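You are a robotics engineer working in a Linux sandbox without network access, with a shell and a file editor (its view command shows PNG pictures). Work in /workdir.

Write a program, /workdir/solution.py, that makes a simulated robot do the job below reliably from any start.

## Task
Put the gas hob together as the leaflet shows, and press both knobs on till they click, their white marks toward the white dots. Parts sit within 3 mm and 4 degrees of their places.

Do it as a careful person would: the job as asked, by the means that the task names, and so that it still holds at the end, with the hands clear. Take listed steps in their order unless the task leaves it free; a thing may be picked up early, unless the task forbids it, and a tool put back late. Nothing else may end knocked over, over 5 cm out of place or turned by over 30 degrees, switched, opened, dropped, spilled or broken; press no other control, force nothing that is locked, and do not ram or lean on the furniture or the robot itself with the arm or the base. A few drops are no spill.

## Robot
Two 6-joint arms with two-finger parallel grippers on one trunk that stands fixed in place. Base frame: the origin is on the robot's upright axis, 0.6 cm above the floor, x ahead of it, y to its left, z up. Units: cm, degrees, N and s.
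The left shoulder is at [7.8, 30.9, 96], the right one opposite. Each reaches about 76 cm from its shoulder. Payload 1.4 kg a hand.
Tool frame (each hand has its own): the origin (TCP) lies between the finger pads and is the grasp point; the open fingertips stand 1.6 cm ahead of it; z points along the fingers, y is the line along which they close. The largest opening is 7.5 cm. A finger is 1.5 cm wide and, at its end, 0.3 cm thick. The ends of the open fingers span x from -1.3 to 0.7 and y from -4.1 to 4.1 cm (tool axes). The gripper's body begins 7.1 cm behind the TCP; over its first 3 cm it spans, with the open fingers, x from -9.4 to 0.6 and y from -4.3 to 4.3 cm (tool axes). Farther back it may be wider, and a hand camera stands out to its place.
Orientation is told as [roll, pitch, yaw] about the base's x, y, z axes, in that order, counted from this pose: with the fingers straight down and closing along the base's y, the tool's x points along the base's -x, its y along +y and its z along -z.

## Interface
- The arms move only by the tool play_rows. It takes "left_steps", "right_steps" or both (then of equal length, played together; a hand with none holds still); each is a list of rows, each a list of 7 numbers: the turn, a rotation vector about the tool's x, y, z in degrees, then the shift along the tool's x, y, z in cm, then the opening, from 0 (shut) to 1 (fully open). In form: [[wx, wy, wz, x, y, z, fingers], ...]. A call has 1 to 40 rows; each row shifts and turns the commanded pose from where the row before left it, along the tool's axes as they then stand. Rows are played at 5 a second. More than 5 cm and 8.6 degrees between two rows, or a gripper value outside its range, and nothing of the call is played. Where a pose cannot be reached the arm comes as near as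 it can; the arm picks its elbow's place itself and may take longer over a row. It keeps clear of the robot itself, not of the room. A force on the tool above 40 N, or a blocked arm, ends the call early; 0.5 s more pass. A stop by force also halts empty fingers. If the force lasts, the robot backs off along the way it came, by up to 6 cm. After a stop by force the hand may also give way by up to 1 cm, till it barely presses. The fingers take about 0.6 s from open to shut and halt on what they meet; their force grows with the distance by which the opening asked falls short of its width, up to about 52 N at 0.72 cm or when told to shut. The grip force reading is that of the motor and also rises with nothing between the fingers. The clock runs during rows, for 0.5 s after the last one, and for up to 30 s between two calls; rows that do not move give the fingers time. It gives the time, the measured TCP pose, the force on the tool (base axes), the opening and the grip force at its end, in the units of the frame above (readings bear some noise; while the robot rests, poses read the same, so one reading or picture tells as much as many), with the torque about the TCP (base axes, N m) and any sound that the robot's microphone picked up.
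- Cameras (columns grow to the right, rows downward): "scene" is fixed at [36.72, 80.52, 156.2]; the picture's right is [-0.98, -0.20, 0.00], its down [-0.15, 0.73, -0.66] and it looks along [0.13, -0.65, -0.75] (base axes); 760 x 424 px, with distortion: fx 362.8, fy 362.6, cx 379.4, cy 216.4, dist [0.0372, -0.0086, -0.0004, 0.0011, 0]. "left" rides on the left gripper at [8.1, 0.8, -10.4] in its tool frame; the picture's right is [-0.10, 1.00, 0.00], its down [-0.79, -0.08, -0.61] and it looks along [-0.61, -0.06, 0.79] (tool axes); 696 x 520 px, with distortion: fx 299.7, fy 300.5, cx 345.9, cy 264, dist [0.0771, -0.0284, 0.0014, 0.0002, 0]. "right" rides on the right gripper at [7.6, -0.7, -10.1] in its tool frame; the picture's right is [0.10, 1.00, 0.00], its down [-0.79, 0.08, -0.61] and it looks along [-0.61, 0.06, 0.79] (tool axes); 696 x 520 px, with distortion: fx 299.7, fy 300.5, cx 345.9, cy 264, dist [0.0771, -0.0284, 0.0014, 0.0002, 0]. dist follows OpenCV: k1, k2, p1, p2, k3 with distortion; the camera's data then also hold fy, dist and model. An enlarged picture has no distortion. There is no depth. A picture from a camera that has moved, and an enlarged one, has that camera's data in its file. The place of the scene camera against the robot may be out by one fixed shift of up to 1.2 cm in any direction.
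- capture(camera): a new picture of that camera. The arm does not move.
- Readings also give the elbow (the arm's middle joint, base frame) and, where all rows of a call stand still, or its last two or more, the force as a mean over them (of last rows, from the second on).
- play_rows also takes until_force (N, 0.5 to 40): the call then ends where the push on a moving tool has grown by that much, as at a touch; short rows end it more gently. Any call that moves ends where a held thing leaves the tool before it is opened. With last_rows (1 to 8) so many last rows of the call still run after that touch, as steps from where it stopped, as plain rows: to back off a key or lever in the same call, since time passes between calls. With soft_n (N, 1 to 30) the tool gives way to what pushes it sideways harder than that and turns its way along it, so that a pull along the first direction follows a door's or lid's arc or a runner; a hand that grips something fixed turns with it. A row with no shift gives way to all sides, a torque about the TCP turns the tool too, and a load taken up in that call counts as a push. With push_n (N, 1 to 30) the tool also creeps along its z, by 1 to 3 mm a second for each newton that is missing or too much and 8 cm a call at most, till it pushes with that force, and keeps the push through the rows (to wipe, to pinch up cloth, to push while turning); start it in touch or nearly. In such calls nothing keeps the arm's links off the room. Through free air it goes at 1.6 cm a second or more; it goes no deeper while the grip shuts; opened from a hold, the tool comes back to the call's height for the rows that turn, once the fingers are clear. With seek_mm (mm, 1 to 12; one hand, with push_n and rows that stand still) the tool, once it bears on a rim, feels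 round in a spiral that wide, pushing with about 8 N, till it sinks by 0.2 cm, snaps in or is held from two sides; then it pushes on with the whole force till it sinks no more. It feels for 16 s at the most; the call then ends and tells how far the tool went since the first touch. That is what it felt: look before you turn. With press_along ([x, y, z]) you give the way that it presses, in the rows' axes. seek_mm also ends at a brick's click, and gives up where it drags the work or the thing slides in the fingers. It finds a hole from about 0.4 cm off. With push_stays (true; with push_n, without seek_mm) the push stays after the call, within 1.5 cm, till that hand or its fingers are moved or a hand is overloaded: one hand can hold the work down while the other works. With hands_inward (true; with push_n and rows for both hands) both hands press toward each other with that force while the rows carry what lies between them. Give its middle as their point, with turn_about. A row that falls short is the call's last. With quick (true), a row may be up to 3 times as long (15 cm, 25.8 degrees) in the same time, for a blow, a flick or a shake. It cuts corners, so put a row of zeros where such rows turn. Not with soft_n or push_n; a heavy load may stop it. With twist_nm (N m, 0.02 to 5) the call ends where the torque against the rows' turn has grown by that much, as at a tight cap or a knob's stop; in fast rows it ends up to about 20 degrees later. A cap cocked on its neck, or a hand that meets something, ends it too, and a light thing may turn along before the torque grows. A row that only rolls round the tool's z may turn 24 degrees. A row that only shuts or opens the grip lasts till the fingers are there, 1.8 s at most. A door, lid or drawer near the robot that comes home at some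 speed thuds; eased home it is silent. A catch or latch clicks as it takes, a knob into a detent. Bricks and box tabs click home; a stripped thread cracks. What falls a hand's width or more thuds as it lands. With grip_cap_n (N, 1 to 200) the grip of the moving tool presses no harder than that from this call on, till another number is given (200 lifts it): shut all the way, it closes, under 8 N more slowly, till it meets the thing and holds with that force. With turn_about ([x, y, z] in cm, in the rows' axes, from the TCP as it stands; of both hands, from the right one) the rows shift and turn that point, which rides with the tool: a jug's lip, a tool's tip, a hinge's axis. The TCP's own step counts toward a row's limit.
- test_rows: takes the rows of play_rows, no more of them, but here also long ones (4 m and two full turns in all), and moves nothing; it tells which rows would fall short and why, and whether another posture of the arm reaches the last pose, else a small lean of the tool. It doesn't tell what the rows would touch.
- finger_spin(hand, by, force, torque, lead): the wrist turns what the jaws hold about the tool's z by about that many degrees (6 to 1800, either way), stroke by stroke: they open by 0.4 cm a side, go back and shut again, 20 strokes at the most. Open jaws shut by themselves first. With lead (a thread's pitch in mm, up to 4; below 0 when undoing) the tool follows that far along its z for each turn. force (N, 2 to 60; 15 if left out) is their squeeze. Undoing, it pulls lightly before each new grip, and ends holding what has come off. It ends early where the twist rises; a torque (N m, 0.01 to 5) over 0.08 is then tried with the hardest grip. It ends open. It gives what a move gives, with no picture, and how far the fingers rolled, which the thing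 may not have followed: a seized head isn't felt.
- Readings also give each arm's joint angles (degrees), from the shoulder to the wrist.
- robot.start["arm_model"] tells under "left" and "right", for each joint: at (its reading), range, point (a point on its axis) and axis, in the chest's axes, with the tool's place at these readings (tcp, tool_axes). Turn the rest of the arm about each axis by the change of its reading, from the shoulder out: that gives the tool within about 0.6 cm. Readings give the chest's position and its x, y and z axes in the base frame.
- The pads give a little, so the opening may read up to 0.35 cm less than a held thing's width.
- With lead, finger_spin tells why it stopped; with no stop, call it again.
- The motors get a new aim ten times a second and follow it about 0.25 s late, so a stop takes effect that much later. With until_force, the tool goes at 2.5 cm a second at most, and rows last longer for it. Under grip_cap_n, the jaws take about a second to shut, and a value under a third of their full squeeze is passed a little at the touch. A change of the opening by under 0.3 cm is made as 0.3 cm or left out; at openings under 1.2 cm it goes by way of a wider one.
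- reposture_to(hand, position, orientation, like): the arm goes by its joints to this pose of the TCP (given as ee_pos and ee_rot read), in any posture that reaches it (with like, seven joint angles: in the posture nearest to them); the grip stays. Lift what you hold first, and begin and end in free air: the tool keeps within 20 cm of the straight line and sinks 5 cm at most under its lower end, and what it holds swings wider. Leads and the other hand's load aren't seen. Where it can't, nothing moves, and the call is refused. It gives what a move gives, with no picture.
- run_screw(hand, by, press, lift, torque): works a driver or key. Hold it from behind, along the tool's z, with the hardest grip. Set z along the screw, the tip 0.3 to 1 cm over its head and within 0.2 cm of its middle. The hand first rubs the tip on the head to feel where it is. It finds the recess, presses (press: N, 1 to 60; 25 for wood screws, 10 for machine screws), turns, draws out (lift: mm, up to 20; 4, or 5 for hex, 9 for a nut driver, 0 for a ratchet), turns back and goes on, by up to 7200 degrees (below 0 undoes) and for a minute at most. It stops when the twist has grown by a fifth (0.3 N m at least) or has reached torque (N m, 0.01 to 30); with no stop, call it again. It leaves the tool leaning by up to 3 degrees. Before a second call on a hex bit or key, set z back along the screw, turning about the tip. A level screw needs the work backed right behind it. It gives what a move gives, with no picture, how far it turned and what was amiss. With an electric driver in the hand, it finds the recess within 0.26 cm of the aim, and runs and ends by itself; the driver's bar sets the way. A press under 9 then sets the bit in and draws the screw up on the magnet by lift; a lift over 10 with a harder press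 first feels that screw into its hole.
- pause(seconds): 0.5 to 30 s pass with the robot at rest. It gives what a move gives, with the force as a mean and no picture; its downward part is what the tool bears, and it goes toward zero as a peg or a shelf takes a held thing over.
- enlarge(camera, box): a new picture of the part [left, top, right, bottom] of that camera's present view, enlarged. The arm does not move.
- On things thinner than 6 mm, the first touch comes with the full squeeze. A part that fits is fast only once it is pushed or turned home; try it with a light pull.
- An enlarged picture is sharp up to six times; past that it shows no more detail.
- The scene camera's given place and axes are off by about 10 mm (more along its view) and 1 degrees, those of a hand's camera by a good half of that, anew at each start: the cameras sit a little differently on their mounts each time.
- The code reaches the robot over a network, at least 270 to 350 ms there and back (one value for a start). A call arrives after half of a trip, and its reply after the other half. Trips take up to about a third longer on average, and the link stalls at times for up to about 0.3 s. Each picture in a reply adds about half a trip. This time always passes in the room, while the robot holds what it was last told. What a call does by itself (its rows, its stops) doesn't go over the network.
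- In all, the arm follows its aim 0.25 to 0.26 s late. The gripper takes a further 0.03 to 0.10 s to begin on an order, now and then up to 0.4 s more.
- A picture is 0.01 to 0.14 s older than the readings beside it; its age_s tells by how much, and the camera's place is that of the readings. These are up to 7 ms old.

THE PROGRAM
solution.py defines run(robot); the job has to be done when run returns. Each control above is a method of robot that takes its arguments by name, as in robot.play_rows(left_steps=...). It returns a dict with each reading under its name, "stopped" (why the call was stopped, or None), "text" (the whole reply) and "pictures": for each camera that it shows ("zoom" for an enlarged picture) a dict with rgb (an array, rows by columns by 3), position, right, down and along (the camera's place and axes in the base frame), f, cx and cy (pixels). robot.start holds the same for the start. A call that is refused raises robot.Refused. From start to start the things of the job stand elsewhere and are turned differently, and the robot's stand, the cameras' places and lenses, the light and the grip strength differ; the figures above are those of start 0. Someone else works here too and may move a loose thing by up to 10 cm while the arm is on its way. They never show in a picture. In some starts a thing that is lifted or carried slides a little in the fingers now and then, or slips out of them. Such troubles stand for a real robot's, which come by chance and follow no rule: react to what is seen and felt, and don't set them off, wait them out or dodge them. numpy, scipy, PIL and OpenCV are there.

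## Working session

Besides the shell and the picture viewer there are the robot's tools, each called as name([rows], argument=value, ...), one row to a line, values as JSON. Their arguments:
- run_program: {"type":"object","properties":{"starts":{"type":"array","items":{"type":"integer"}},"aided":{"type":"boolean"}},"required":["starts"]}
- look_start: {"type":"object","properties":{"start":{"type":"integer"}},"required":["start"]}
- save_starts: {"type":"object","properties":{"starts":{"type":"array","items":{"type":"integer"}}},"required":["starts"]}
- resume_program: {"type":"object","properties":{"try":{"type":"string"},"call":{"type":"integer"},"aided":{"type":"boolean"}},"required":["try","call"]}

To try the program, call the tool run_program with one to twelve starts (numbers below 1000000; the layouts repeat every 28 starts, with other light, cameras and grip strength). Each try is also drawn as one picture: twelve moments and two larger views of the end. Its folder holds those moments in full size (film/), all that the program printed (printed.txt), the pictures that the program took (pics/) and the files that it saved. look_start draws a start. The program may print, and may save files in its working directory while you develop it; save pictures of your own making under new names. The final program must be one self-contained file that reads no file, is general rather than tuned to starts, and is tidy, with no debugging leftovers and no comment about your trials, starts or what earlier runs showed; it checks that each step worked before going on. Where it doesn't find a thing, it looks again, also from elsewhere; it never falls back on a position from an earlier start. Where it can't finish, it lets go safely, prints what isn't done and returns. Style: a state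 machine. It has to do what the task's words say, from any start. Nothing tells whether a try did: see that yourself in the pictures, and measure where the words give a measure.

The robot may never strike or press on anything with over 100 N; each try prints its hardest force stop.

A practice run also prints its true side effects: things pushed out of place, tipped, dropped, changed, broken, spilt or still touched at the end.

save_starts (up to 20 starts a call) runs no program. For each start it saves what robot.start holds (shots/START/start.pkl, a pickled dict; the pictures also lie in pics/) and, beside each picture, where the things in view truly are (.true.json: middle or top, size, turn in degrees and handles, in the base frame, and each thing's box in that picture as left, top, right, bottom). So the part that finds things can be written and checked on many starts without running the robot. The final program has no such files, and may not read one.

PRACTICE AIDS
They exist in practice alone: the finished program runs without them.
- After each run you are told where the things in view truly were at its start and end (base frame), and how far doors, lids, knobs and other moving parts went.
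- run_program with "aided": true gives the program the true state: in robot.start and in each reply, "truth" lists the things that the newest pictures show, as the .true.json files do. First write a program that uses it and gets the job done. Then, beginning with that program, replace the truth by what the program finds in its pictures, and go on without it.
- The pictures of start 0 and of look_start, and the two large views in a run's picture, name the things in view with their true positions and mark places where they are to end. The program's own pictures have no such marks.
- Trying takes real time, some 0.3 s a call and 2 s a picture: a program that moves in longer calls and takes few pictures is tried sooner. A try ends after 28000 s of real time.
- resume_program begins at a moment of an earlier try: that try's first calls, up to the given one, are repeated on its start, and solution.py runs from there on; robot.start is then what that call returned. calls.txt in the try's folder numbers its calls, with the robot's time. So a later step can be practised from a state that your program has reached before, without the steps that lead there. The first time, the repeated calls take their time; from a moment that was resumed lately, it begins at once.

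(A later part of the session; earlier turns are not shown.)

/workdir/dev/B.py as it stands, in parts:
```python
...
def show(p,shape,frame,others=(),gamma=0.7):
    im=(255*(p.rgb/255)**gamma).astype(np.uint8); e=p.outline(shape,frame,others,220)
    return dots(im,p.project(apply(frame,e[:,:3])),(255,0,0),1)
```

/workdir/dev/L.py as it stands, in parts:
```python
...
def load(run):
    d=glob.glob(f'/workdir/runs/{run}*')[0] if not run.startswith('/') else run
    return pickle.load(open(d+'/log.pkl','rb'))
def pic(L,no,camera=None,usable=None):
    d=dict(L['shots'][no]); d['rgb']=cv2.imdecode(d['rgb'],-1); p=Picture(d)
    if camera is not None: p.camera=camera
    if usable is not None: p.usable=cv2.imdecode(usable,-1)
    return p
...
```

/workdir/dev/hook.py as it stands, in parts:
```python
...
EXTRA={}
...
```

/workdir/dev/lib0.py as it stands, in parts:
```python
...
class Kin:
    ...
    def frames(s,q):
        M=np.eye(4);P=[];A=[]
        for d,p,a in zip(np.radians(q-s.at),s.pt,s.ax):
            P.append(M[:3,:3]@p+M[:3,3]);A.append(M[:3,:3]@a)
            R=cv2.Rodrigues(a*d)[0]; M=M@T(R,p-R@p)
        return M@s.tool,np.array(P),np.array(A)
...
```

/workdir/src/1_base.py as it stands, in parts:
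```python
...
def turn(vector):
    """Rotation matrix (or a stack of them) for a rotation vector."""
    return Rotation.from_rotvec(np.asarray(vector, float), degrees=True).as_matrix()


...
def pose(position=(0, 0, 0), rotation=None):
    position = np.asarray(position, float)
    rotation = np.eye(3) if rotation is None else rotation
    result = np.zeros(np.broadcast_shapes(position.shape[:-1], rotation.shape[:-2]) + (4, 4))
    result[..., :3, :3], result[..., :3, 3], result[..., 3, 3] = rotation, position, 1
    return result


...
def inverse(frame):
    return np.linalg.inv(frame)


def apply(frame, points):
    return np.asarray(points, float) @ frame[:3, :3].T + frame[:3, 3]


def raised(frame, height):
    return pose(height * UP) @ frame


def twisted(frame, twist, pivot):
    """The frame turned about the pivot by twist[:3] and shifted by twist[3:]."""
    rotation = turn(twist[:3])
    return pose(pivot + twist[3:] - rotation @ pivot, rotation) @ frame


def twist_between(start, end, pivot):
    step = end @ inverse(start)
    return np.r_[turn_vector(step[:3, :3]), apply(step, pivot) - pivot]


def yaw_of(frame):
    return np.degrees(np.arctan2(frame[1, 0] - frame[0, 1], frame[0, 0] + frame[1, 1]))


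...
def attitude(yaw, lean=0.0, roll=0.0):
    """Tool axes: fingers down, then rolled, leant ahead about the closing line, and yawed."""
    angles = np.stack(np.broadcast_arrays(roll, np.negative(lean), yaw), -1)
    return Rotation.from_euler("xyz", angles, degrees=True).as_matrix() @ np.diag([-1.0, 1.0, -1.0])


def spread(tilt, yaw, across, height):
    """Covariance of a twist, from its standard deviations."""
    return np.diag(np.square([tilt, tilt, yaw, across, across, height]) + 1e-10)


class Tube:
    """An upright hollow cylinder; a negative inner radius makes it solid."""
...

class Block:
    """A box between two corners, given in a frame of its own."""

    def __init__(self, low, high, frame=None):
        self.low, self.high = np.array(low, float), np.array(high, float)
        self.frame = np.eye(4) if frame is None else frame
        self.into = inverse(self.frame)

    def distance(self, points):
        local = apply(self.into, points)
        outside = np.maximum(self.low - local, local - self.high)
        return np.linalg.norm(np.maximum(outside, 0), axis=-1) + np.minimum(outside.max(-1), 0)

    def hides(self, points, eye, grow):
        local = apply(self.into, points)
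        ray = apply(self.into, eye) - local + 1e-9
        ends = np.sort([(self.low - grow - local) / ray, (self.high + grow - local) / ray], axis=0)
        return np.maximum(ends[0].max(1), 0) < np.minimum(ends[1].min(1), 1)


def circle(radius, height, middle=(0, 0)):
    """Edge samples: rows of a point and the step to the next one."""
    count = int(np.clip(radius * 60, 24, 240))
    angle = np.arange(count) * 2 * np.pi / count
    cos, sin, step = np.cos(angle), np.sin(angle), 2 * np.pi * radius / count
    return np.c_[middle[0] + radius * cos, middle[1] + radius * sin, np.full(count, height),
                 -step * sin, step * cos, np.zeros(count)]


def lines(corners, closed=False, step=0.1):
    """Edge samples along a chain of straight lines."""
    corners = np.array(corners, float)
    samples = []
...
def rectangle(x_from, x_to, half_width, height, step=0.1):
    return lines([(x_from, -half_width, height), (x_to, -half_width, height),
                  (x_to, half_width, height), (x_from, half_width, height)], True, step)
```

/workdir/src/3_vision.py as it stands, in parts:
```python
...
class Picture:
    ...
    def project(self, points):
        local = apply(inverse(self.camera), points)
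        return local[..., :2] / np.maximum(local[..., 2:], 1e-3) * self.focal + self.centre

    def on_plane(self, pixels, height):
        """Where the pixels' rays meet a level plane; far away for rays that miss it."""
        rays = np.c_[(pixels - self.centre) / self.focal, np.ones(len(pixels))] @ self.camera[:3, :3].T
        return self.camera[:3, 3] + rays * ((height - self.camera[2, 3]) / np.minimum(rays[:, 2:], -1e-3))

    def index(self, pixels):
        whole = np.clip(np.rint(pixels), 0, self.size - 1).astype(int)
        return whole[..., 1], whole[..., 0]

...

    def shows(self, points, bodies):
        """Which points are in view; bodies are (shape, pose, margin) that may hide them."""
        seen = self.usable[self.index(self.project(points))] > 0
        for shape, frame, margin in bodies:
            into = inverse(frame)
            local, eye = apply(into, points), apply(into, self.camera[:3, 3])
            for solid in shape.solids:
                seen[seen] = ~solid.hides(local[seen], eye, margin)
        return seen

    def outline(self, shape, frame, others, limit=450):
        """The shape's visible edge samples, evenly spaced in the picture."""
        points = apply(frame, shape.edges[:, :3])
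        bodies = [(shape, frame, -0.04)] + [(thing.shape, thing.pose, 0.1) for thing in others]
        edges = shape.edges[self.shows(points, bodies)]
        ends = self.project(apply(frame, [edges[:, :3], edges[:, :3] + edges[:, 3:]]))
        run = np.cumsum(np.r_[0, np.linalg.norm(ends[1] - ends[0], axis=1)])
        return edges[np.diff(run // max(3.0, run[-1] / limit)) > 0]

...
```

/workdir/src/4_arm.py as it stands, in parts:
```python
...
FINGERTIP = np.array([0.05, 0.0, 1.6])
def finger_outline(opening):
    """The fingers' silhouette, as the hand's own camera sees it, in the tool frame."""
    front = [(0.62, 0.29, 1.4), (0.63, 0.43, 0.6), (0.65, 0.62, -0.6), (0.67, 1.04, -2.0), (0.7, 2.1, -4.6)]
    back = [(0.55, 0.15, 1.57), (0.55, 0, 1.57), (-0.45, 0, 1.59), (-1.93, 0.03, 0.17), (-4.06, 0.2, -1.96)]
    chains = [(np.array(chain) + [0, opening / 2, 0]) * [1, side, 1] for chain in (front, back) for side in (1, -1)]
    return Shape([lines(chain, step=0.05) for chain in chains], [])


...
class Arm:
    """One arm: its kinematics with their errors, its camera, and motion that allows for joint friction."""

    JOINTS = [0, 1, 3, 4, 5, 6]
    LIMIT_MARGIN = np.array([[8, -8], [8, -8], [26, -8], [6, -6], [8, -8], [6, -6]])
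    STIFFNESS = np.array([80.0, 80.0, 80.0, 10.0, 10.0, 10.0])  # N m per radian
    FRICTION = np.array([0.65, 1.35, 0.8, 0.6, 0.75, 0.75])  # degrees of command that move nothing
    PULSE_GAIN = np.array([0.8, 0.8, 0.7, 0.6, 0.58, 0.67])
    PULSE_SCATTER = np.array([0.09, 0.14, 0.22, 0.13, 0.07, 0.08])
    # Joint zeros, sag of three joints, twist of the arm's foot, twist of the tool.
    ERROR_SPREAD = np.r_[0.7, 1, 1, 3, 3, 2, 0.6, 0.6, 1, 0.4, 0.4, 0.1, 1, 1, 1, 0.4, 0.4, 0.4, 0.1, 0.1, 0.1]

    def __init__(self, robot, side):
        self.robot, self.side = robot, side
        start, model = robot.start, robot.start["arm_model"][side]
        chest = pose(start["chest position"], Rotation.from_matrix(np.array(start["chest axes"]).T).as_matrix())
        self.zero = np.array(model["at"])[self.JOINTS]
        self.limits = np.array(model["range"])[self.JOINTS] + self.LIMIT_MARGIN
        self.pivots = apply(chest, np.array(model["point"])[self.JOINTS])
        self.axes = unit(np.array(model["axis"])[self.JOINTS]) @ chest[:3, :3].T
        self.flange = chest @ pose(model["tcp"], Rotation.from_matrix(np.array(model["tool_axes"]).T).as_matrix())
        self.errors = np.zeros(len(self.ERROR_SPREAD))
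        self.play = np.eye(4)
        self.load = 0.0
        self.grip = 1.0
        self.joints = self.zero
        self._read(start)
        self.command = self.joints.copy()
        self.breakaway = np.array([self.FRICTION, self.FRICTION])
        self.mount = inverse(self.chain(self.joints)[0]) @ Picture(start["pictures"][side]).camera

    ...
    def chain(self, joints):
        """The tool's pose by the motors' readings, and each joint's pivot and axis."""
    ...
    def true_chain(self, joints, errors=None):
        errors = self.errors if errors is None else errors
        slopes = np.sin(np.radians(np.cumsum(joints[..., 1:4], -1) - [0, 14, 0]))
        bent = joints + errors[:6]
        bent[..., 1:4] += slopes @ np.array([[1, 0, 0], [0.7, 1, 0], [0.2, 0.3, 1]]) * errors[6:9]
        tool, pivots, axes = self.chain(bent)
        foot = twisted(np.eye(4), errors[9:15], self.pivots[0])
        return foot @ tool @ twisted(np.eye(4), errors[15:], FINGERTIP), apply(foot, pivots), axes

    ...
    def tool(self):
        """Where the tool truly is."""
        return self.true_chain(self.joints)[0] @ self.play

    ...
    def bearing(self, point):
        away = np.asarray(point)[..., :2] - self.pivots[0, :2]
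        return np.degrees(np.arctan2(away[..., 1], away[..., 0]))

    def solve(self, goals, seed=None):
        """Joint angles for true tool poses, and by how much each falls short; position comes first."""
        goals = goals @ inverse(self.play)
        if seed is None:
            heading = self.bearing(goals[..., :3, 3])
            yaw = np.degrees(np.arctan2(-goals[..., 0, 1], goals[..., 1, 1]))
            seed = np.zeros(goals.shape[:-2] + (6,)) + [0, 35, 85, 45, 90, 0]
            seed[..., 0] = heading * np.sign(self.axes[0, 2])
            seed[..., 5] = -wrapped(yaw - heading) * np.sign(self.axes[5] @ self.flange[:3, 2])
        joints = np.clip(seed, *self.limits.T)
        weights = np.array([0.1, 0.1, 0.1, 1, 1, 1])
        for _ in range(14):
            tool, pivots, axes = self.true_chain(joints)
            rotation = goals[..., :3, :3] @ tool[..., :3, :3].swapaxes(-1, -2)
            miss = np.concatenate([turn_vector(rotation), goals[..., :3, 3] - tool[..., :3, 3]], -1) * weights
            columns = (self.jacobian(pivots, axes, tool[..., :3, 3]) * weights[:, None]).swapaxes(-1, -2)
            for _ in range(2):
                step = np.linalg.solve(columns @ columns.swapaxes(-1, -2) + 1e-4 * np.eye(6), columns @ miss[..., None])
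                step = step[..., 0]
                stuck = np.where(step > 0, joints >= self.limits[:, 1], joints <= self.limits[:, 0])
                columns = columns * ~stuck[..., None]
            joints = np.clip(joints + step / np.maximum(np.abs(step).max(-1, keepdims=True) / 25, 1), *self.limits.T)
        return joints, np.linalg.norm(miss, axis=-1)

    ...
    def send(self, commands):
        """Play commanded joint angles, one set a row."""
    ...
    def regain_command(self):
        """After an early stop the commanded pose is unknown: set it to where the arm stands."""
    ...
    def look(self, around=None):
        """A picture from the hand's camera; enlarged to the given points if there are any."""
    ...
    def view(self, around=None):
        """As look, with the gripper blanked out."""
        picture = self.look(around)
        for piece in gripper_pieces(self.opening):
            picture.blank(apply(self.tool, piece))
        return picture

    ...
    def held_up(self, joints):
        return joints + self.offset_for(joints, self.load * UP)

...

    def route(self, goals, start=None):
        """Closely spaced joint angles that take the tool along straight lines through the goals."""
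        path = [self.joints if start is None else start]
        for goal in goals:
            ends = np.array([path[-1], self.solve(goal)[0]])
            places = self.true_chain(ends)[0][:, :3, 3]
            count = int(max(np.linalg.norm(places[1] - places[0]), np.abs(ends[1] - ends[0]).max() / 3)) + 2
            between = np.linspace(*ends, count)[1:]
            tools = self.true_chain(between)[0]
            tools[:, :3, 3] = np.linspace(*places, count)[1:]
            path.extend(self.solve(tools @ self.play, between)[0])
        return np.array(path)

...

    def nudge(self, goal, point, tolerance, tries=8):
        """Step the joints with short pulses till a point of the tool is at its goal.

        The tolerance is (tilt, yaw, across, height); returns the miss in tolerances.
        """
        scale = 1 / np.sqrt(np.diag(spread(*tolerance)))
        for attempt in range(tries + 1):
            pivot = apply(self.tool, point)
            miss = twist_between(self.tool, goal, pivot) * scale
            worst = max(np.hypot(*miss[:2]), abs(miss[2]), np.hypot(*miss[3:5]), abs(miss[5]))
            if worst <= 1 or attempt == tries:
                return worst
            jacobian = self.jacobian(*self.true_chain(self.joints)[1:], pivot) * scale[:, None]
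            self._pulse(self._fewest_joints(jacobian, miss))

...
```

```bash
cd /workdir && python3 - <<'EOF'
s=open('src/1_base.py').read()
a=s.index('class Block:'); b=s.index('def circle(')
s=s[:a]+'''class Block:
    """A box between two corners."""

    def __init__(self, low, high):
        self.low, self.high = np.array(low, float), np.array(high, float)

    def distance(self, points):
        outside = np.maximum(self.low - points, points - self.high)
        return np.linalg.norm(np.maximum(outside, 0), axis=-1) + np.minimum(outside.max(-1), 0)

    def hides(self, points, eye, grow):
        ray = eye - points + 1e-9
        ends = np.sort([(self.low - grow - points) / ray, (self.high + grow - points) / ray], axis=0)
        return np.maximum(ends[0].max(1), 0) < np.minimum(ends[1].min(1), 1)


class Group:
    """Several solids, placed together by one pose."""

    def __init__(self, solids, frame):
        self.solids, self.into = solids, inverse(frame)

    def distance(self, points):
        local = apply(self.into, points)
        return np.min([solid.distance(local) for solid in self.solids], axis=0)

    def hides(self, points, eye, grow):
        local, eye = apply(self.into, points), apply(self.into, eye)
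        return np.any([solid.hides(local, eye, grow) for solid in self.solids], axis=0)


'''+s[b:]
s=s.rstrip()+'''


def placed(edges, frame):
    return np.c_[apply(frame, edges[:, :3]), edges[:, 3:] @ frame[:3, :3].T]


'''
s=s.replace('''def apply(frame, points):
    return np.asarray(points, float) @ frame[:3, :3].T + frame[:3, 3]
''','''def apply(frame, points):
    return np.asarray(points, float) @ frame[:3, :3].T + frame[:3, 3]


def apply_each(frames, points):
    return points @ frames[:, :3, :3].swapaxes(1, 2) + frames[:, None, :3, 3]
''')
open('src/1_base.py','w').write(s)

s=open('src/3_vision.py').read()
a=s.index('    def shows('); b=s.index('        ends = self.project(apply(frame, [edges')
s=s[:a]+'''    def shows(self, points, others):
        """Which points are in view and not hidden by other things."""
        seen = self.usable[self.index(self.project(points))] > 0
        for thing in others:
            seen[seen] = ~thing.body.hides(points[seen], self.camera[:3, 3], 0.1)
        return seen

    def colour(self, points, others=()):
        """The median colour at those of the points that are in view."""
        pixels = self.project(points[self.shows(points, others)])
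        return np.median(self.rgb[self.index(pixels)], axis=0) + 1.0 if len(pixels) else None

    def spots(self, cue, height, middle, reach, yaws=(0.0,), count=4):
        """The level poses within reach of the middle at which most of a flat cue's edges show."""
        cell, bins = (0.25 if len(yaws) == 1 else 0.5), 8
        rim = int(np.linalg.norm(cue[:, :2], axis=1).max() / cell) + 2
        inner = 2 * int(reach / cell)
        corner = middle[:2] - (inner / 2 + rim) * cell
        points = self.on_plane(self.edges, height + cue[:, 2].mean())
        ways = self.on_plane(self.edges + self.normals[:, ::-1] * [-1, 1], points[0, 2]) - points
        cells = np.rint((points[:, :2] - corner) / cell).astype(int)
        inside = ((cells >= 0) & (cells < inner + 2 * rim)).all(1)
        heading = np.floor(np.arctan2(ways[inside, 1], ways[inside, 0]) * bins / np.pi).astype(int)
        maps = np.zeros((bins,) + (inner + 2 * rim,) * 2, np.float32)
        for neighbour in (0, 1):
            np.maximum.at(maps, ((heading + neighbour) % bins, *cells[inside].T), self.weights[inside])
        maps = [np.maximum(layer, 0.8 * cv2.dilate(layer, np.ones((3, 3)))) for layer in maps]
        votes = np.zeros((len(yaws), inner, inner), np.float32)
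        for layer, yaw in zip(votes, yaws):
            for x, y, _, dx, dy, _ in placed(cue[::len(cue) // 90 + 1], level((0, 0, 0), yaw)):
                row, column = rim + round(x / cell), rim + round(y / cell)
                layer += maps[round(np.arctan2(dy, dx) * bins / np.pi) % bins][row:row + inner, column:column + inner]
        best = cv2.GaussianBlur(votes.max(0), (0, 0), 0.7)
        peaks = np.argwhere((best == cv2.dilate(best, np.ones((11, 11)))) & (best > 0))
        peaks = peaks[np.argsort(-best[tuple(peaks.T)])[:count]]
        return [level([*(corner + (peak + rim) * cell), height], yaws[votes[:, peak[0], peak[1]].argmax()])
                for peak in peaks]

    def outline(self, shape, frame, others, limit=450):
        """The shape's visible edge samples, evenly spaced in the picture."""
        points = apply(frame, shape.edges[:, :3])
        hidden = Group(shape.solids, frame).hides(points, self.camera[:3, 3], -0.04)
        edges = shape.edges[~hidden][self.shows(points[~hidden], others)]
'''+s[b:]
s=s.replace("""        points = self.on_plane(self.edges, height + cue[:, 2].mean())
        ways = self.on_plane(self.edges + self.normals[:, ::-1] * [-1, 1], points[0, 2]) - points
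""","""        plane = height + cue[:, 2].mean()
        points = self.on_plane(self.edges, plane)
        ways = self.on_plane(self.edges + self.normals[:, ::-1] * [-1, 1], plane) - points
""")
open('src/3_vision.py','w').write(s)
EOF
cat > src/2_shapes.py <<'EOF'
# ---------------------------------------------------------------- the hob and its parts

@dataclass
class Grip:
    """A way to hold a part: the fingers close on a point at some radius from its axis."""

    radius: float
    width: float
    lowest: float  # how far down the fingertips go
    cost: float = 0.0
    radial: bool = True  # whether the fingers close along the radius or across it
    bearings: tuple = tuple(range(0, 360, 15))
    rolls: tuple = (0,)
    middle: float = 0.0  # height of a wall's middle, which rolled fingers pinch corner to corner
    lean: float = 15.0


@dataclass(eq=False)
class Shape:
    """Edges to recognise a thing by, the solids that it fills, and how to handle it."""

    name: str
    edges: np.ndarray
    solids: list
    cue: np.ndarray = None  # level edges that a search looks for
    period: float = 0.0  # the turn after which it looks the same; 0 if it is round
    finish: str = ""
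    patch: np.ndarray = None  # where its finish shows
    grips: tuple = ()
    weight: float = 0.0

    @property
    def radius(self):
        return np.linalg.norm(self.edges[:, :2], axis=1).max()

    @property
    def hull(self):
        """Points that outline it, down to its foot."""
        points = self.edges[::len(self.edges) // 150 + 1, :3]
        return np.vstack([points, points[::4] * [1, 1, 0]])


HOB_HEIGHT = 6.2
TRAY_FLOOR = 0.4
SEATS = {"large": (3.2, 11.0), "small": (3.2, -11.0)}
STEMS = {"large": (-9.8, 4.5), "small": (-9.8, -4.5)}
BURNER_RADIUS = {"large": 3.7, "small": 2.9}
WALL_ROLLS = (0, 15, 25, 32, 38, 44, 50)


def circles(profile, middle=(0, 0)):
    return np.vstack([circle(radius, height, middle) for radius, height in profile])


def chamfered(inner, outer, bottom, top, chamfer, middle=(0, 0)):
    """Edges and solids of a tube whose top edges are chamfered."""
    profile = [(outer, bottom), (outer, top - chamfer), (outer - chamfer, top),
               (inner + chamfer, top), (inner, top - chamfer)]
    return [circles(profile, middle)], [Tube(inner, outer, bottom, top - chamfer, middle),
                                        Tube(inner + chamfer, outer - chamfer, bottom, top, middle)]


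def hob_shape():
    """The origin is the middle of the top; x points from the knobs to the burners."""
    edges = [rectangle(-13.4, 13.4, 21.9, -0.02, 0.2)]
    solids = [Block((-13.5, -22, -HOB_HEIGHT), (13.5, 22, 0))]
    for seat, stem in zip(SEATS.values(), STEMS.values()):
        seat_edges, seat_solids = chamfered(1.51, 2.4, 0, 1.6, 0.2, seat)
        edges += seat_edges + [circle(0.27, 0.13, seat), circles([(0.18, 1.28), (0.3, 0)], stem),
                               circle(0.45, 0, (stem[0] + 2.8, stem[1]))]
        solids += seat_solids + [Tube(-1, 0.3, 0, 1.2, stem)]
    return Shape("hob", np.vstack(edges), solids)


def plate_shape():
    edges = circles([(7.4, 0.88), (7.25, 0.97), (6.9, 0.2), (2.8, 0.12), (2.8, 1.2), (2.52, 1.2), (2.52, 0.08)])
    solids = [Tube(2.52, 2.8, 0, 1.2), Tube(2.52, 7.0, 0, 0.15), Tube(7.1, 7.4, 0.1, 0.88)]
    grips = (Grip(0, 5.6, 0.4), Grip(2.66, 0.28, 0.35, 5, rolls=WALL_ROLLS, middle=0.8),
             Grip(7.15, 0.4, 0.35, 7, rolls=WALL_ROLLS[:3], middle=0.7))
    return Shape("drip plate", edges, solids, circles([(7.35, 1.0), (2.65, 1.0)]), 0, "steel", circle(5, 0.2), grips, 1.0)


def base_shape(size):
    outer = BURNER_RADIUS[size]
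    edges, solids = chamfered(outer - 0.51, outer, 1.59, 2.5, 0.1)
    edges += [circles([(outer - 0.51, 1.6), (1.1, 1.62)])]
    solids += [Tube(-1, outer - 0.5, 1.3, 1.6), Tube(-1, 1.4, 0, 1.5)]
    grips = (Grip(0, 2 * outer, 1.2), Grip(outer - 0.25, 0.5, 1.75, 3, rolls=WALL_ROLLS, middle=2.05))
    return Shape(f"{size} burner base", np.vstack(edges), solids, circles([(outer, 2.45), (outer - 0.45, 2.45)]),
                 0, "steel", circle(outer - 0.25, 2.5), grips, 0.8)


def ring_shape(size):
    outer = BURNER_RADIUS[size]
    edges, solids = chamfered(outer - 1.6, outer, 0.6, 1.7, 0.12)
    edges += [circle(outer - 1.6, 0.01)]
    solids += [Tube(outer - 1.6, outer - 0.6, 0, 0.8)]
    grips = (Grip(0, 2 * outer, 0.65), Grip(outer - 0.8, 1.6, 0.65, 3, rolls=WALL_ROLLS[:4], middle=1.15))
    return Shape(f"{size} flame ring", np.vstack(edges), solids, circles([(outer, 1.65), (outer - 1.55, 1.65)]),
                 0, "brass", circle(outer - 0.8, 1.7), grips, 1.0)


def cap_shape(size):
    outer = BURNER_RADIUS[size] - 0.75
    solids = [Tube(-1, outer, 0.67, 1.19), Tube(-1, outer - 0.95, 0, 1.4)]
    return Shape(f"{size} burner cap", circles([(outer, 0.67), (outer, 1.19)]), solids, circle(outer, 1.1),
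                 0, "black", circle(0.7 * outer, 1.3), (Grip(0, 2 * outer, 0.55),), 0.8)


def support_shape():
    edges = [circles([(7.57, 0.02), (7.57, 0.8), (8.3, 0.8), (8.3, 0.02)])]
    solids = [Tube(7.57, 8.3, 0, 0.8)]
    side = [(8.27, 0.8), (8.27, 6), (3.02, 6), (3.02, 5.19), (7.64, 5.19), (7.64, 0.8)]
    prong = np.vstack([lines([(x, y, z) for x, z in side]) for y in (-0.27, 0.27)]
                      + [lines([(x, -0.27, z), (x, 0.27, z)]) for x, z in side[1:4]])
    bars = [Block((7.64, -0.27, 0), (8.27, 0.27, 6)), Block((3.02, -0.27, 5.19), (8.27, 0.27, 6))]
    diagonals = (45, 135, 225, 315)
    for frame in (level((0, 0, 0), yaw) for yaw in diagonals):
        edges.append(placed(prong, frame))
        solids.append(Group(bars, frame))
    return Shape("pan support", np.vstack(edges), solids, circles([(7.57, 0.7), (8.3, 0.7)]), 90, "black",
                 circle(7.93, 0.8), (Grip(4.7, 0.55, 4.4, radial=False, bearings=diagonals),), 2.5)


def knob_shape():
    """Its x points along the white mark."""
    edges = [circles([(1.9, 0), (1.9, 0.59)]), rectangle(0.2, 1.69, 0.23, 2.43, 0.04),
             rectangle(-1.72, 1.74, 0.58, 2.3, 0.04), rectangle(-1.75, 1.75, 0.58, 0.59, 0.04)]
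    edges += [lines([(x, y, 0.6), (x, y, 2.3)], step=0.04) for x in (-1.72, 1.72) for y in (-0.57, 0.57)]
    solids = [Tube(-1, 1.9, 0, 0.59), Block((-1.72, -0.58, 0.5), (1.72, 0.58, 2.32))]
    return Shape("knob", np.vstack(edges), solids, circle(1.9, 0.45), 360, "black", circle(1.3, 0.6),
                 (Grip(0, 1.2, 0.85, radial=False, bearings=(0, 180)),), 0.2)


def tray_shape():
    rim = rectangle(-19.45, 19.45, 13.95, 1.2, 0.2)
    rim = rim[(np.abs(rim[:, 0]) < 18.3) | (np.abs(rim[:, 1]) < 12.8)]
    walls = [Block((19.1, -14, 0), (19.45, 14, 1.22)), Block((-19.5, 13.6, 0), (19.5, 13.95, 1.22))]
    solids = [Block((-19.4, -13.9, 0), (19.4, 13.9, TRAY_FLOOR)), Group(walls, level((0, 0, 0), 180))] + walls
    return Shape("tray", rim, solids, rim, 180)


def leaflet_shape():
    """A tent card; the origin is the middle of its front foot."""
    face = lines([(0, -21, 0.1), (0, 21, 0.1), (9.65, 21, 26.5), (9.65, -21, 26.5)], True, 0.2)
    return Shape("leaflet", face, [Group([Block((0.1, -21, -3), (12, 21, 28))], pose(rotation=turn((0, 20, 0))))])


def assembly_shape(bare, parts):
    """The hob with the parts that sit on it, each given as its shape and its pose on the hob."""
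    edges = [bare.edges] + [placed(shape.edges, frame) for shape, frame in parts]
    return Shape("hob", np.vstack(edges), bare.solids + [Group(shape.solids, frame) for shape, frame in parts])


EOF
python3 - <<'EOF'
s=open('/workdir/src/4_arm.py').read()
s=s.replace('return Shape([lines(chain, step=0.05) for chain in chains], [])','return Shape("fingers", np.vstack([lines(chain, step=0.05) for chain in chains]), [])')
s=s.replace('''    # Joint zeros, sag of three joints, twist of the arm's foot, twist of the tool.
    ERROR_SPREAD = np.r_[0.7, 1, 1, 3, 3, 2, 0.6, 0.6, 1, 0.4, 0.4, 0.1, 1, 1, 1, 0.4, 0.4, 0.4, 0.1, 0.1, 0.1]
''','''    ERROR_SPREAD = np.r_[0.7, 1, 1, 3, 3, 2,  # the joints' zeros
                         0.6, 0.6, 1,  # sag of the three joints that bear weight
                         0.4, 0.4, 0.1, 1, 1, 1,  # twist of the arm's foot
                         0.4, 0.4, 0.4, 0.1, 0.1, 0.1,  # lasting twist of the tool
                         0.25, 0.25, 0.2, 0.1, 0.1, 0.1]  # twist of the tool in the present posture
''')
s=s.replace("        self.play = np.eye(4)\n","")
s=s.replace("return foot @ tool @ twisted(np.eye(4), errors[15:], FINGERTIP), apply(foot, pivots), axes","return foot @ tool @ twisted(np.eye(4), errors[15:21] + errors[21:], FINGERTIP), apply(foot, pivots), axes")
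s=s.replace("return self.true_chain(self.joints)[0] @ self.play","return self.true_chain(self.joints)[0]")
s=s.replace("        goals = goals @ inverse(self.play)\n","")
a=s.index('    def route('); b=s.index('    def nudge(')
s=s[:a]+'''    def line(self, start, end):
        """Closely spaced joint angles that take the tool straight from one posture to another."""
        places = self.true_chain(np.array([start, end]))[0][:, :3, 3]
        count = int(max(np.linalg.norm(places[1] - places[0]), np.abs(end - start).max() / 3)) + 2
        between = np.linspace(start, end, count)
        tools = self.true_chain(between)[0]
        tools[:, :3, 3] = np.linspace(*places, count)
        return np.vstack([start, self.solve(tools[1:], between[1:])[0]])

    def follow(self, legs, speed=14.0):
        """Glide along each leg, the command leading each joint by its friction, and come to rest."""
        lead, commands = np.zeros(6), []
        for path in legs:
            strides = np.linalg.norm(np.diff(self.chain(path)[0][:, :3, 3], axis=0), axis=1)
            run = np.r_[0, np.cumsum(np.maximum(strides, np.abs(np.diff(path, axis=0)).max(1) / 2) + 1e-6)]
            share = (1 - np.cos(np.linspace(0, np.pi, int(run[-1] / speed * 6) + 4))) / 2
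            rows = np.column_stack([np.interp(share * run[-1], run, angles) for angles in path.T])
            for step, row in zip(np.diff(rows, axis=0), self.held_up(rows[1:])):
                lead = np.clip(lead + 4 * step, -self.FRICTION, self.FRICTION)
                commands.append(row + lead)
        self.send(commands + [commands[-1], commands[-1], commands[-1] - lead])

    def move(self, goal, speed=14.0):
        self.follow([self.line(self.joints, self.solve(goal)[0])], speed)

'''+s[b:]
open('/workdir/src/4_arm.py','w').write(s)
EOF
cat > src/5_world.py <<'EOF'
# ---------------------------------------------------------------- what is where

@dataclass(eq=False)
class Thing:
    shape: Shape
    pose: np.ndarray = None

    @property
    def body(self):
        return Group(self.shape.solids, self.pose)

    @property
    def place(self):
        return self.pose[:3, 3]


class Calibration:
    """A Kalman filter over the hob's place and both arms' errors, fed by pictures of the hob."""

    HOB_SPREAD = np.array([2.0, 2.0, 2.0, 4.0])

    def __init__(self, hob, arms):
        self.hob, self.arms = hob, arms
        self.state = np.r_[hob.place, yaw_of(hob.pose), np.concatenate([arm.errors for arm in arms])]
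        self.spread = np.r_[self.HOB_SPREAD, np.tile(Arm.ERROR_SPREAD, len(arms))]
        self.doubt = np.diag(self.spread ** 2)
        self.slots = dict(zip(arms, np.arange(4, len(self.state)).reshape(len(arms), -1)))
        self.postures = {arm: arm.joints for arm in arms}

    def _hob_in_tool(self, state, arm):
        return inverse(arm.true_chain(arm.joints, state[self.slots[arm]])[0]) @ level(state[:3], state[3])

    def _publish(self):
        self.hob.pose = level(self.state[:3], self.state[3])
        for arm in self.arms:
            arm.errors = self.state[self.slots[arm]]

    def _fade(self, arm):
        """What was learnt about one posture says the less the farther the arm has moved since."""
        kept = np.ones(len(self.state))
        kept[self.slots[arm][-6:]] = 0.95 * np.exp(-np.abs(arm.joints - self.postures[arm]).max() / 40)
        self.state = self.state * kept
        self.doubt = self.doubt * np.outer(kept, kept) + np.diag((1 - kept ** 2) * self.spread ** 2)
        self.postures[arm] = arm.joints
        self._publish()

    def sight(self, arm, picture, others=()):
        """Fit the hob in a picture just taken; on success correct the arm's and the picture's pose."""
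        self._fade(arm)
        tool = arm.tool
        pivot = tool[:3, 3]
        jacobian = np.column_stack([
            twist_between(self.hob.pose, tool @ self._hob_in_tool(self.state + 0.01 * step, arm), pivot) / 0.01
            for step in np.eye(len(self.state))])
        expected = jacobian @ self.doubt @ jacobian.T
        picture.camera = tool @ arm.mount
        fit = picture.fit(self.hob.shape, self.hob.pose, expected, others, pivot, starts=100)
        found = fit.score >= 0.4 and fit.samples >= 60
        if found:
            gain = self.doubt @ jacobian.T @ inverse(expected)
            self.state = self.state + gain @ twist_between(self.hob.pose, fit.pose, pivot)
            self.doubt = self.doubt + gain @ (fit.covariance - expected) @ gain.T
            self._publish()
        picture.camera = arm.tool @ arm.mount
        return found


def calibrate_mount(arm):
    """Find where the camera sits on the hand from the outline of the open fingers."""
    shape, tool = finger_outline(arm.opening), arm.tool
    tips = apply(tool, FINGERTIP)
    for around, doubt in ((None, spread(0.25, 0.25, 0.5, 0.5)),
                          (apply(tool, [(0, -5, 2.5), (0, 5, -3)]), spread(0.15, 0.15, 0.1, 0.1))):
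        fit = arm.look(around).fit(shape, tool, doubt, pivot=tips, starts=300)
        if fit.score < 0.5:
            return False
        arm.mount = inverse(fit.pose) @ tool @ arm.mount
    return True


def find_hob(picture, shape):
    """The hob's pose, from the largest red area in a picture; None if that is no hob."""
    red, green, blue = cv2.GaussianBlur(picture.rgb, (0, 0), 1.5).astype(float).transpose(2, 0, 1)
    mask = (red > 1.35 * green + 5) & (blue > green - 0.2 * (red - green)) & (red > 1.2 * blue) & (picture.usable > 0)
    mask = cv2.morphologyEx(mask.astype(np.uint8), cv2.MORPH_CLOSE, np.ones((9, 9)))
    areas = cv2.findContours(mask, cv2.RETR_EXTERNAL, cv2.CHAIN_APPROX_NONE)[0]
    if not areas:
        return None
    eye = picture.camera[:3, 3]
    border = picture.on_plane(max(areas, key=cv2.contourArea)[:, 0], eye[2] - 1) - eye
    middle, sides, angle = cv2.minAreaRect(border[:, :2].astype(np.float32))
    yaw = angle + 90 * (sides[0] > sides[1])
    fits = [picture.fit(shape, level(eye + depth * np.r_[middle, -1], yaw + flip), spread(3, 4, 2, 2), starts=400)
            for depth in (27, 44) / (np.sort(sides) + 1e-3) for flip in (0, 180)]
    best = max(fits, key=lambda fit: fit.score * (fit.samples > 150))
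    return level(best.pose[:3, 3], yaw_of(best.pose)) if best.score > 0.6 and best.samples > 150 else None


EOF
cat > dev/e7.py <<'EOF'
def run(robot):
    arms=[Arm(robot,s) for s in('left','right')]; hob=Thing(hob_shape()); EXTRA['views']=[]
    keep=lambda n,sg,pic:EXTRA['views'].append((n,sg,pic.no,pic.camera,None,0,cv2.imencode('.png',pic.usable)[1]))
    park=lambda a,sg:pose([27,33*sg,100],attitude(0,10))
    for a,sg in zip(arms,(1,-1)): a.move(park(a,sg))
    cal=None
    for a,sg in zip(arms,(1,-1)):
        a.move(pose([30,12*sg,108],attitude(-15*sg,12))); pic=a.view(); keep('hob',sg,pic); h=find_hob(pic,hob.shape); print('HOB',None if h is None else (h[:3,3],yaw_of(h)),a.joints)
        if cal is None: hob.pose=h; cal=Calibration(hob,arms)
        for i,(x,y,z,yaw,lean) in enumerate([(-4,8,17,0,0),(0,12,12,50,10),(2,8,10,0,35),(-2,6,12,-50,10),(-9,6,8,0,0)]):
            p=apply(hob.pose,[x,y*sg,z]); a.move(pose(p,attitude(a.bearing(p)+yaw*sg,lean)))
            if i==0: print('mount',calibrate_mount(a),a.mount[:3,3])
            print('sight',cal.sight(a,a.view()))
        for x,y,z,lean in((-10,34,17,0),(8,34,14,20)):
            p=apply(hob.pose,[x,y*sg,z]); a.move(pose(p,attitude(yaw_of(hob.pose),lean))); pic=a.view(); print('sight',cal.sight(a,pic)); keep('wide',sg,pic)
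        p=apply(hob.pose,[-2,12*sg,22]); a.move(pose(p,attitude(yaw_of(hob.pose)-15*sg,50))); keep('leaf',sg,a.view())
        a.move(park(a,sg))
    EXTRA['hob']=hob.pose
    a=arms[0]; print(a.joints,a.command); a.regain_command(); print(a.joints,a.command,a.reply['text'][:300]); g=raised(a.tool,-3); a.move(g); print(twist_between(a.tool,g,g[:3,3]))
EOF
cat > dev/mk.sh <<'EOF'
#!/bin/bash
cd /workdir; cat src/[1-9]*.py "$@" > solution.py; python3 -c "import ast;ast.parse(open('solution.py').read())"
EOF
chmod +x dev/mk.sh; dev/mk.sh dev/e7.py dev/hook.py
cat > dev/g7.py <<'EOF'
from B import *
import time
L=load('010'); V=L['extra']['views']; H=L['extra']['hob']; print(H[:3,3],yaw_of(H))
for e in L['log'][2:5]:
    p=pic(L,e['no'],None,e['usable']); t=time.time(); h=find_hob(p,hob_shape()); print(None if h is None else (h[:3,3],yaw_of(h)),time.time()-t)
n,sg,no,cam,c,yaw,us=V[18]; p=pic(L,no,cam,us)
for sh in (plate_shape(),base_shape('large'),ring_shape('large'),cap_shape('large'),support_shape(),knob_shape(),tray_shape()):
    t=time.time(); s=p.spots(sh.cue,H[2,3]-5.8-.4*(sh.name=='tray'),apply(H,[5,35,0]),30,np.arange(-90,90,2.) if sh.name=='tray' else (0,)); print(sh.name,[x[:2,3] for x in s],time.time()-t)
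EOF
cd dev; python3 g7.py
```

```text
[43.77  1.56 80.12] -1.4249576895005054
(array([43.92,  1.18, 79.51]), np.float64(-3.4001535427321845)) 1.2684075832366943
None 1.248321771621704
(array([44.45,  1.22, 79.6 ]), np.float64(-2.9514587973358695)) 1.2278165817260742
drip plate [array([58.39, 44.17]), array([40.39, 44.67]), array([43.14, 31.42]), array([50.89, 31.67])] 0.005843400955200195
large burner base [array([51.89, 31.67]), array([61.64, 31.42]), array([49.14,  9.17]), array([41.64, 31.17])] 0.005185604095458984
large flame ring [array([52.39, 31.42]), array([49.89,  8.42]), array([41.89, 31.17]), array([61.39, 31.67])] 0.005220651626586914
large burner cap [array([42.89, 31.67]), array([52.89, 30.42]), array([50.14,  8.67]), array([53.14, 32.17])] 0.005095481872558594
pan support [array([40.39, 44.92]), array([59.64, 44.17]), array([48.14, 31.17]), array([50.89, 61.67])] 0.005325794219970703
knob [array([51.14,  6.67]), array([52.64, 31.42]), array([42.14, 31.17]), array([59.14, 43.92])] 0.004642009735107422
tray [array([53.64, 40.42]), array([49.14, 40.42]), array([54.14, 45.92]), array([61.64, 46.42])] 0.06129813194274902
```

run_program(starts=[0,4,8,13,14,15,21,22,24,26])

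```text
start 0: the program ran to its end; ended at 115 s after 46 calls; force stops 0; side effects: none; picture: runs/012_start0/film.png
truly, at the start (base frame, cm): gas hob middle [52.8, 6.7, 77.3], turned -97.0 degrees; drip plate middle [71.6, 46.9, 74.4], turned 81.0 degrees; large burner base middle [73.1, 33.5, 75.1], turned 81.0 degrees; large flame ring middle [63.2, 35.0, 74.7], turned 81.0 degrees; large burner cap middle [53.8, 36.3, 74.6], turned 81.0 degrees; pan support middle [52.8, 49.8, 76.8], turned -99.0 degrees; drip plate middle [58.2, -37.3, 74.4], turned 80.0 degrees; small burner base middle [64.5, -23.8, 75.1], turned 54.0 degrees; small flame ring middle [53.9, -23.4, 74.7], turned 80.0 degrees; small burner cap middle [44.8, -19.5, 74.6], turned -24.0 degrees; pan support middle [39.5, -34.1, 76.8], turned -100.0 degrees; gas knob middle [42.9, 37.5, 75.0], turned -118.0 degrees; gas knob middle [38.2, -21.0, 75.0], turned 167.0 degrees; purple burner tray middle [49.0, -31.5, 74.1], turned -100.0 degrees; cream burner tray middle [61.1, 44.3, 74.1], turned -99.0 degrees
truly, at the end (base frame, cm): gas hob middle [52.8, 6.7, 77.3], turned -97.0 degrees; drip plate middle [71.6, 46.9, 74.4], turned 81.0 degrees; large burner base middle [73.1, 33.5, 75.1], turned 81.0 degrees; large flame ring middle [63.2, 35.0, 74.7], turned 81.0 degrees; large burner cap middle [53.8, 36.3, 74.6], turned 81.0 degrees; pan support middle [52.8, 49.8, 76.8], turned -99.0 degrees; drip plate middle [58.2, -37.3, 74.4], turned 80.0 degrees; small burner base middle [64.5, -23.8, 75.1], turned 54.0 degrees; small flame ring middle [53.9, -23.4, 74.7], turned 80.0 degrees; small burner cap middle [44.8, -19.5, 74.6], turned -24.0 degrees; pan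 support middle [39.5, -34.1, 76.8], turned -100.0 degrees; gas knob middle [42.9, 37.5, 75.0], turned -118.0 degrees; gas knob middle [38.2, -21.0, 75.0], turned 167.0 degrees; purple burner tray middle [49.0, -31.5, 74.1], turned -100.0 degrees; cream burner tray middle [61.1, 44.3, 74.1], turned -99.0 degrees

   fit#6 p5 hob sight sc 0.76 n 449 d [ 1.62 -2.08 -0.27 -0.49 -0.41 -0.69] 0.1s
sight True
   fit#7 p6 hob sight sc 0.85 n 438 d [ 0.06  1.05  0.04 -0.47  0.15 -0.08] 0.1s
sight True
   fit#8 p7 hob sight sc 0.87 n 449 d [ 0.22 -0.07  0.19  0.17 -0.16  0.12] 0.1s
sight True
   fit#9 p8 hob sight sc 0.87 n 449 d [-0.11 -0.23 -0.06  0.08 -0.04  0.15] 0.1s
sight True
   fit#10 p9 hob sight sc 0.86 n 366 d [-0.15 -0.01 -0.07 -0.06 -0.1  -0.04] 0.1s
sight True
   fit#11 p10 hob sight sc 0.82 n 332 d [ 0.52  0.13 -0.12  0.04  0.07 -0.06] 0.1s
sight True
   fit#12 p11 hob sight sc 0.39 n 99 d [-0.01 -0.03 -0.01  0.01 -0.    0.01] 0.0s
sight False
   fit#13 p13 hob find_hob sc 0.44 n 449 d [-0.77  2.37 -0.74 -1.24 -1.04  1.73] 0.3s
   fit#14 p13 hob find_hob sc 0.75 n 379 d [-1.68  2.95 -1.28 -1.35 -0.88  1.95] 0.3s
   fit#15 p13 hob find_hob sc 0.44 n 449 d [-0.84  2.43 -0.76  0.   -0.23  0.27] 0.3s
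   fit#16 p13 hob find_hob sc 0.75 n 379 d [-1.7   3.   -1.3  -0.1  -0.07  0.48] 0.3s
HOB (array([52.83,  5.27, 77.05]), np.float64(-8.371898981131828)) [36.43  4.15 77.7  81.78 94.1  20.71]
   fit#17 p14 fingers calibrate_mount sc 0.77 n 167 d [ 0.28  0.12 -0.03  1.13  1.14 -0.66] 0.1s
   fit#18 p15 fingers calibrate_mount sc 0.77 n 342 d [ 0.12 -0.01 -0.06  0.02  0.06 -0.06] 0.2s
mount True [  9.03  -0.95 -11.19]
   fit#19 p16 hob sight sc 0.74 n 450 d [-1.91  2.91 -0.74  0.79 -0.14 -0.46] 0.1s
sight True
   fit#20 p17 hob sight sc 0.74 n 448 d [-0.15 -0.55  0.04  0.16  0.11  0.06] 0.1s
sight True
   fit#21 p18 hob sight sc 0.75 n 450 d [ 0.34 -0.01 -0.09  0.76  0.31 -0.16] 0.1s
sight True
   fit#22 p19 hob sight sc 0.75 n 443 d [ 0.35 -0.65  0.08 -0.4  -0.01 -0.  ] 0.1s
sight True
   fit#23 p20 hob sight sc 0.70 n 446 d [ 0.12 -0.17  0.15 -0.11 -0.08  0.08] 0.1s
sight True
   fit#24 p21 hob sight sc 0.75 n 335 d [-0.26  0.06  0.01  0.   -0.07  0.04] 0.1s
sight True
   fit#25 p22 hob sight sc 0.89 n 134 d [-0.17 -0.12 -0.1   0.05 -0.13  0.01] 0.0s
sight True
[ -7.17 -12.7  109.83  70.8   91.02 -10.52] [ -7.33 -12.2  110.14  70.93  90.76 -10.63]
[ -7.16 -12.71 109.82  70.81  91.01 -10.51] [ -7.17 -12.7  109.83  70.8   91.02 -10.52] clock: 112.8
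left_ee_pos: [27.74, 33.81, 100.28]
left_ee_rot: [3.2, -11.7, -3.6]
left_contact_force: [-0.1, -0.6, 0.2]
left_moment: [-0.01, 0.01, 0.0]
left_gripper_width: 7.49
left_grip_force: 0.0
left_joint angles: [-7.1, -12.7, 0.0, 109.8, 70.8, 91.0, -10.5]
left_elbow: [2.21, 29.49, 121.81]
right
[-0.07  0.33 -0.05  0.1  -0.04 -0.28]

start 4: the program ran to its end; ended at 112 s after 46 calls; force stops 0; side effects: none; picture: runs/012_start4/film.png
truly, at the start (base frame, cm): gas hob middle [49.9, 5.9, 77.0], turned -94.0 degrees; drip plate middle [65.3, 47.9, 74.1], turned 86.0 degrees; large burner base middle [71.0, 33.5, 74.7], turned 110.0 degrees; large flame ring middle [57.8, 35.4, 74.3], turned 86.0 degrees; large burner cap middle [48.3, 35.9, 74.2], turned 86.0 degrees; pan support middle [46.3, 49.3, 76.5], turned -94.0 degrees; drip plate middle [57.0, -39.2, 74.1], turned 85.0 degrees; small burner base middle [71.6, -26.5, 74.3], turned -34.0 degrees; small flame ring middle [51.7, -25.7, 74.3], turned 85.0 degrees; small burner cap middle [44.8, -22.4, 74.2], turned -167.0 degrees; pan support middle [38.1, -37.6, 76.5], turned -95.0 degrees; gas knob middle [39.9, 36.4, 74.7], turned -129.0 degrees; gas knob middle [35.1, -25.3, 74.7], turned 67.0 degrees; cream burner tray middle [55.0, 44.5, 73.7], turned -94.0 degrees; purple burner tray middle [47.4, -34.2, 73.7], turned -95.0 degrees
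truly, at the end (base frame, cm): gas hob middle [49.9, 5.9, 77.0], turned -94.0 degrees; drip plate middle [65.3, 47.9, 74.1], turned 86.0 degrees; large burner base middle [71.0, 33.5, 74.7], turned 110.0 degrees; large flame ring middle [57.8, 35.4, 74.3], turned 86.0 degrees; large burner cap middle [48.3, 35.9, 74.2], turned 86.0 degrees; pan support middle [46.3, 49.3, 76.5], turned -94.0 degrees; drip plate middle [57.0, -39.2, 74.1], turned 85.0 degrees; small burner base middle [71.6, -26.5, 74.3], turned -34.0 degrees; small flame ring middle [51.7, -25.7, 74.3], turned 85.0 degrees; small burner cap middle [44.8, -22.4, 74.2], turned -167.0 degrees; pan support middle [38.1, -37.6, 76.5], turned -95.0 degrees; gas knob middle [39.9, 36.4, 74.7], turned -129.0 degrees; gas knob middle [35.1, -25.3, 74.7], turned 67.0 degrees; purple burner tray middle [47.4, -34.2, 73.7], turned -95.0 degrees; cream burner tray middle [55.0, 44.5, 73.7], turned -94.0 degrees

   fit#6 p5 hob sight sc 0.74 n 449 d [ 0.73  1.47 -0.31  0.15 -0.85 -0.19] 0.1s
sight True
   fit#7 p6 hob sight sc 0.85 n 439 d [ 0.06  0.27  0.    0.06 -0.02 -0.07] 0.1s
sight True
   fit#8 p7 hob sight sc 0.83 n 449 d [ 0.05 -0.27  0.35  0.37  0.11  0.  ] 0.1s
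sight True
   fit#9 p8 hob sight sc 0.84 n 448 d [-0.25 -0.15 -0.14  0.01 -0.07  0.03] 0.1s
sight True
   fit#10 p9 hob sight sc 0.86 n 419 d [-0.03 -0.09  0.12 -0.17  0.05 -0.01] 0.1s
sight True
   fit#11 p10 hob sight sc 0.79 n 333 d [ 0.43  0.12 -0.09 -0.21  0.14  0.05] 0.1s
sight True
   fit#12 p11 hob sight sc 0.95 n 110 d [ 0.13 -0.35  0.06  0.17  0.08  0.16] 0.0s
sight True
   fit#13 p13 hob find_hob sc 0.50 n 450 d [-3.18  2.82 -1.5  -1.27 -0.61  1.68] 0.4s
   fit#14 p13 hob find_hob sc 0.81 n 450 d [-3.05  3.38 -1.51 -1.   -0.63  1.61] 0.3s
   fit#15 p13 hob find_hob sc 0.50 n 449 d [-3.2   2.85 -1.52 -0.29  0.06  0.33] 0.3s
   fit#16 p13 hob find_hob sc 0.81 n 450 d [-3.06  3.39 -1.52 -0.02  0.04  0.26] 0.3s
HOB (array([48.13,  3.39, 76.84]), np.float64(-4.622121968782507)) [36.29  3.85 77.97 81.56 94.03 20.33]
   fit#17 p14 fingers calibrate_mount sc 0.87 n 180 d [ 0.1  -0.12 -0.01  0.3   0.06 -0.13] 0.1s
   fit#18 p15 fingers calibrate_mount sc 0.79 n 336 d [ 0.1  -0.13 -0.01  0.01  0.02 -0.02] 0.2s
mount True [  8.14  -0.64 -10.66]
   fit#19 p16 hob sight sc 0.79 n 450 d [-2.6   3.09 -0.94 -0.23 -1.66 -0.02] 0.1s
sight True
   fit#20 p17 hob sight sc 0.83 n 444 d [-0.19  0.16  0.11 -0.07  0.11 -0.16] 0.1s
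sight True
   fit#21 p18 hob sight sc 0.44 n 449 d [-0.52  0.37 -0.01 -0.02  0.2  -0.13] 0.1s
sight True
   fit#22 p19 hob sight sc 0.79 n 447 d [ 0.36 -0.13 -0.24  0.09 -0.15  0.11] 0.1s
sight True
   fit#23 p20 hob sight sc 0.73 n 446 d [ 0.38  0.36  0.24  0.04  0.19 -0.13] 0.1s
sight True
   fit#24 p21 hob sight sc 0.60 n 336 d [-0.05 -0.01  0.33 -0.11 -0.08 -0.13] 0.1s
sight True
   fit#25 p22 hob sight sc 0.86 n 124 d [-0.11 -0.26  0.18  0.12  0.1   0.14] 0.0s
sight True
[ -7.41 -12.16 110.29  73.13  89.1   -7.8 ] [ -7.09 -11.55 110.19  73.21  89.2   -7.73]
[ -7.4  -12.1  110.33  73.12  89.1   -7.8 ] [ -7.41 -12.16 110.29  73.13  89.1   -7.8 ] clock: 109.1
left_ee_pos: [26.68, 33.02, 99.81]
left_ee_rot: [0.3, -8.7, -0.5]
left_contact_force: [0.5, 0.3, 0.3]
left_moment: [0.0, -0.02, 0.0]
left_gripper_width: 7.51
left_grip_force: 0.0
left_joint angles: [-7.4, -12.1, 0.0, 110.3, 73.1, 89.1, -7.8]
left_elbow: [2.49, 29.5, 121.81]
right_ee_pos
[-0.05  0.31  0.01  0.06  0.02 -0.32]

start 8: the program ran to its end; ended at 119 s after 46 calls; force stops 0; side effects: none; picture: runs/012_start8/film.png
truly, at the start (base frame, cm): gas hob middle [47.9, 13.3, 77.7], turned -75.0 degrees; drip plate middle [50.0, 58.0, 74.8], turned 105.0 degrees; large burner base middle [56.7, 46.4, 75.4], turned 105.0 degrees; large flame ring middle [47.0, 43.8, 75.0], turned 105.0 degrees; large burner cap middle [37.9, 41.2, 74.9], turned 105.0 degrees; pan support middle [31.6, 53.1, 77.2], turned -75.0 degrees; drip plate middle [71.9, -24.5, 74.8], turned 105.0 degrees; small burner base middle [74.6, -6.9, 75.4], turned -159.0 degrees; small flame ring middle [62.3, -13.6, 75.0], turned 105.0 degrees; small burner cap middle [54.7, -13.1, 74.9], turned 102.0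 degrees; pan support middle [53.5, -29.4, 77.2], turned -75.0 degrees; gas knob middle [29.7, 38.8, 75.4], turned -110.0 degrees; gas knob middle [44.8, -17.9, 75.4], turned -40.0 degrees
truly, at the end (base frame, cm): gas hob middle [47.9, 13.3, 77.7], turned -75.0 degrees; drip plate middle [50.0, 58.0, 74.8], turned 105.0 degrees; large burner base middle [56.7, 46.4, 75.4], turned 105.0 degrees; large flame ring middle [47.0, 43.8, 75.0], turned 105.0 degrees; large burner cap middle [37.9, 41.2, 74.9], turned 105.0 degrees; pan support middle [31.6, 53.1, 77.2], turned -75.0 degrees; drip plate middle [71.9, -24.5, 74.8], turned 105.0 degrees; small burner base middle [74.6, -6.9, 75.4], turned -159.0 degrees; small flame ring middle [62.3, -13.6, 75.0], turned 105.0 degrees; small burner cap middle [54.7, -13.1, 74.9], turned 102.0 degrees; pan support middle [53.5, -29.4, 77.2], turned -75.0 degrees; gas knob middle [29.7, 38.8, 75.4], turned -110.0 degrees; gas knob middle [44.8, -17.9, 75.4], turned -40.0 degrees; cream burner tray middle [41.4, 51.4, 74.4], turned -75.0 degrees; purple burner tray middle [61.1, -23.0, 74.4], turned -75.0 degrees
   fit#6 p5 hob sight sc 0.77 n 449 d [ 0.79 -0.57 -0.22 -1.39  0.17 -1.25] 0.1s
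sight True
   fit#7 p6 hob sight sc 0.86 n 436 d [-0.17 -0.26 -0.06  0.14  0.1  -0.08] 0.1s
sight True
   fit#8 p7 hob sight sc 0.82 n 450 d [ 0.09 -0.2   0.23  0.06  0.03  0.13] 0.1s
sight True
   fit#9 p8 hob sight sc 0.82 n 448 d [-0.07 -0.21  0.08  0.04  0.05 -0.02] 0.1s
sight True
   fit#10 p9 hob sight sc 0.77 n 449 d [-0.12  0.05 -0.04 -0.06  0.09 -0.03] 0.1s
sight True
   fit#11 p10 hob sight sc 0.76 n 335 d [ 0.45  0.43 -0.12 -0.04  0.08 -0.1 ] 0.1s
sight True
   fit#12 p11 hob sight sc 0.95 n 121 d [ 0.22 -0.16  0.01  0.02  0.12  0.05] 0.0s
sight True
   fit#13 p13 hob find_hob sc 0.38 n 449 d [ 0.56 -1.5  -2.1  -0.04  0.31  1.05] 0.4s
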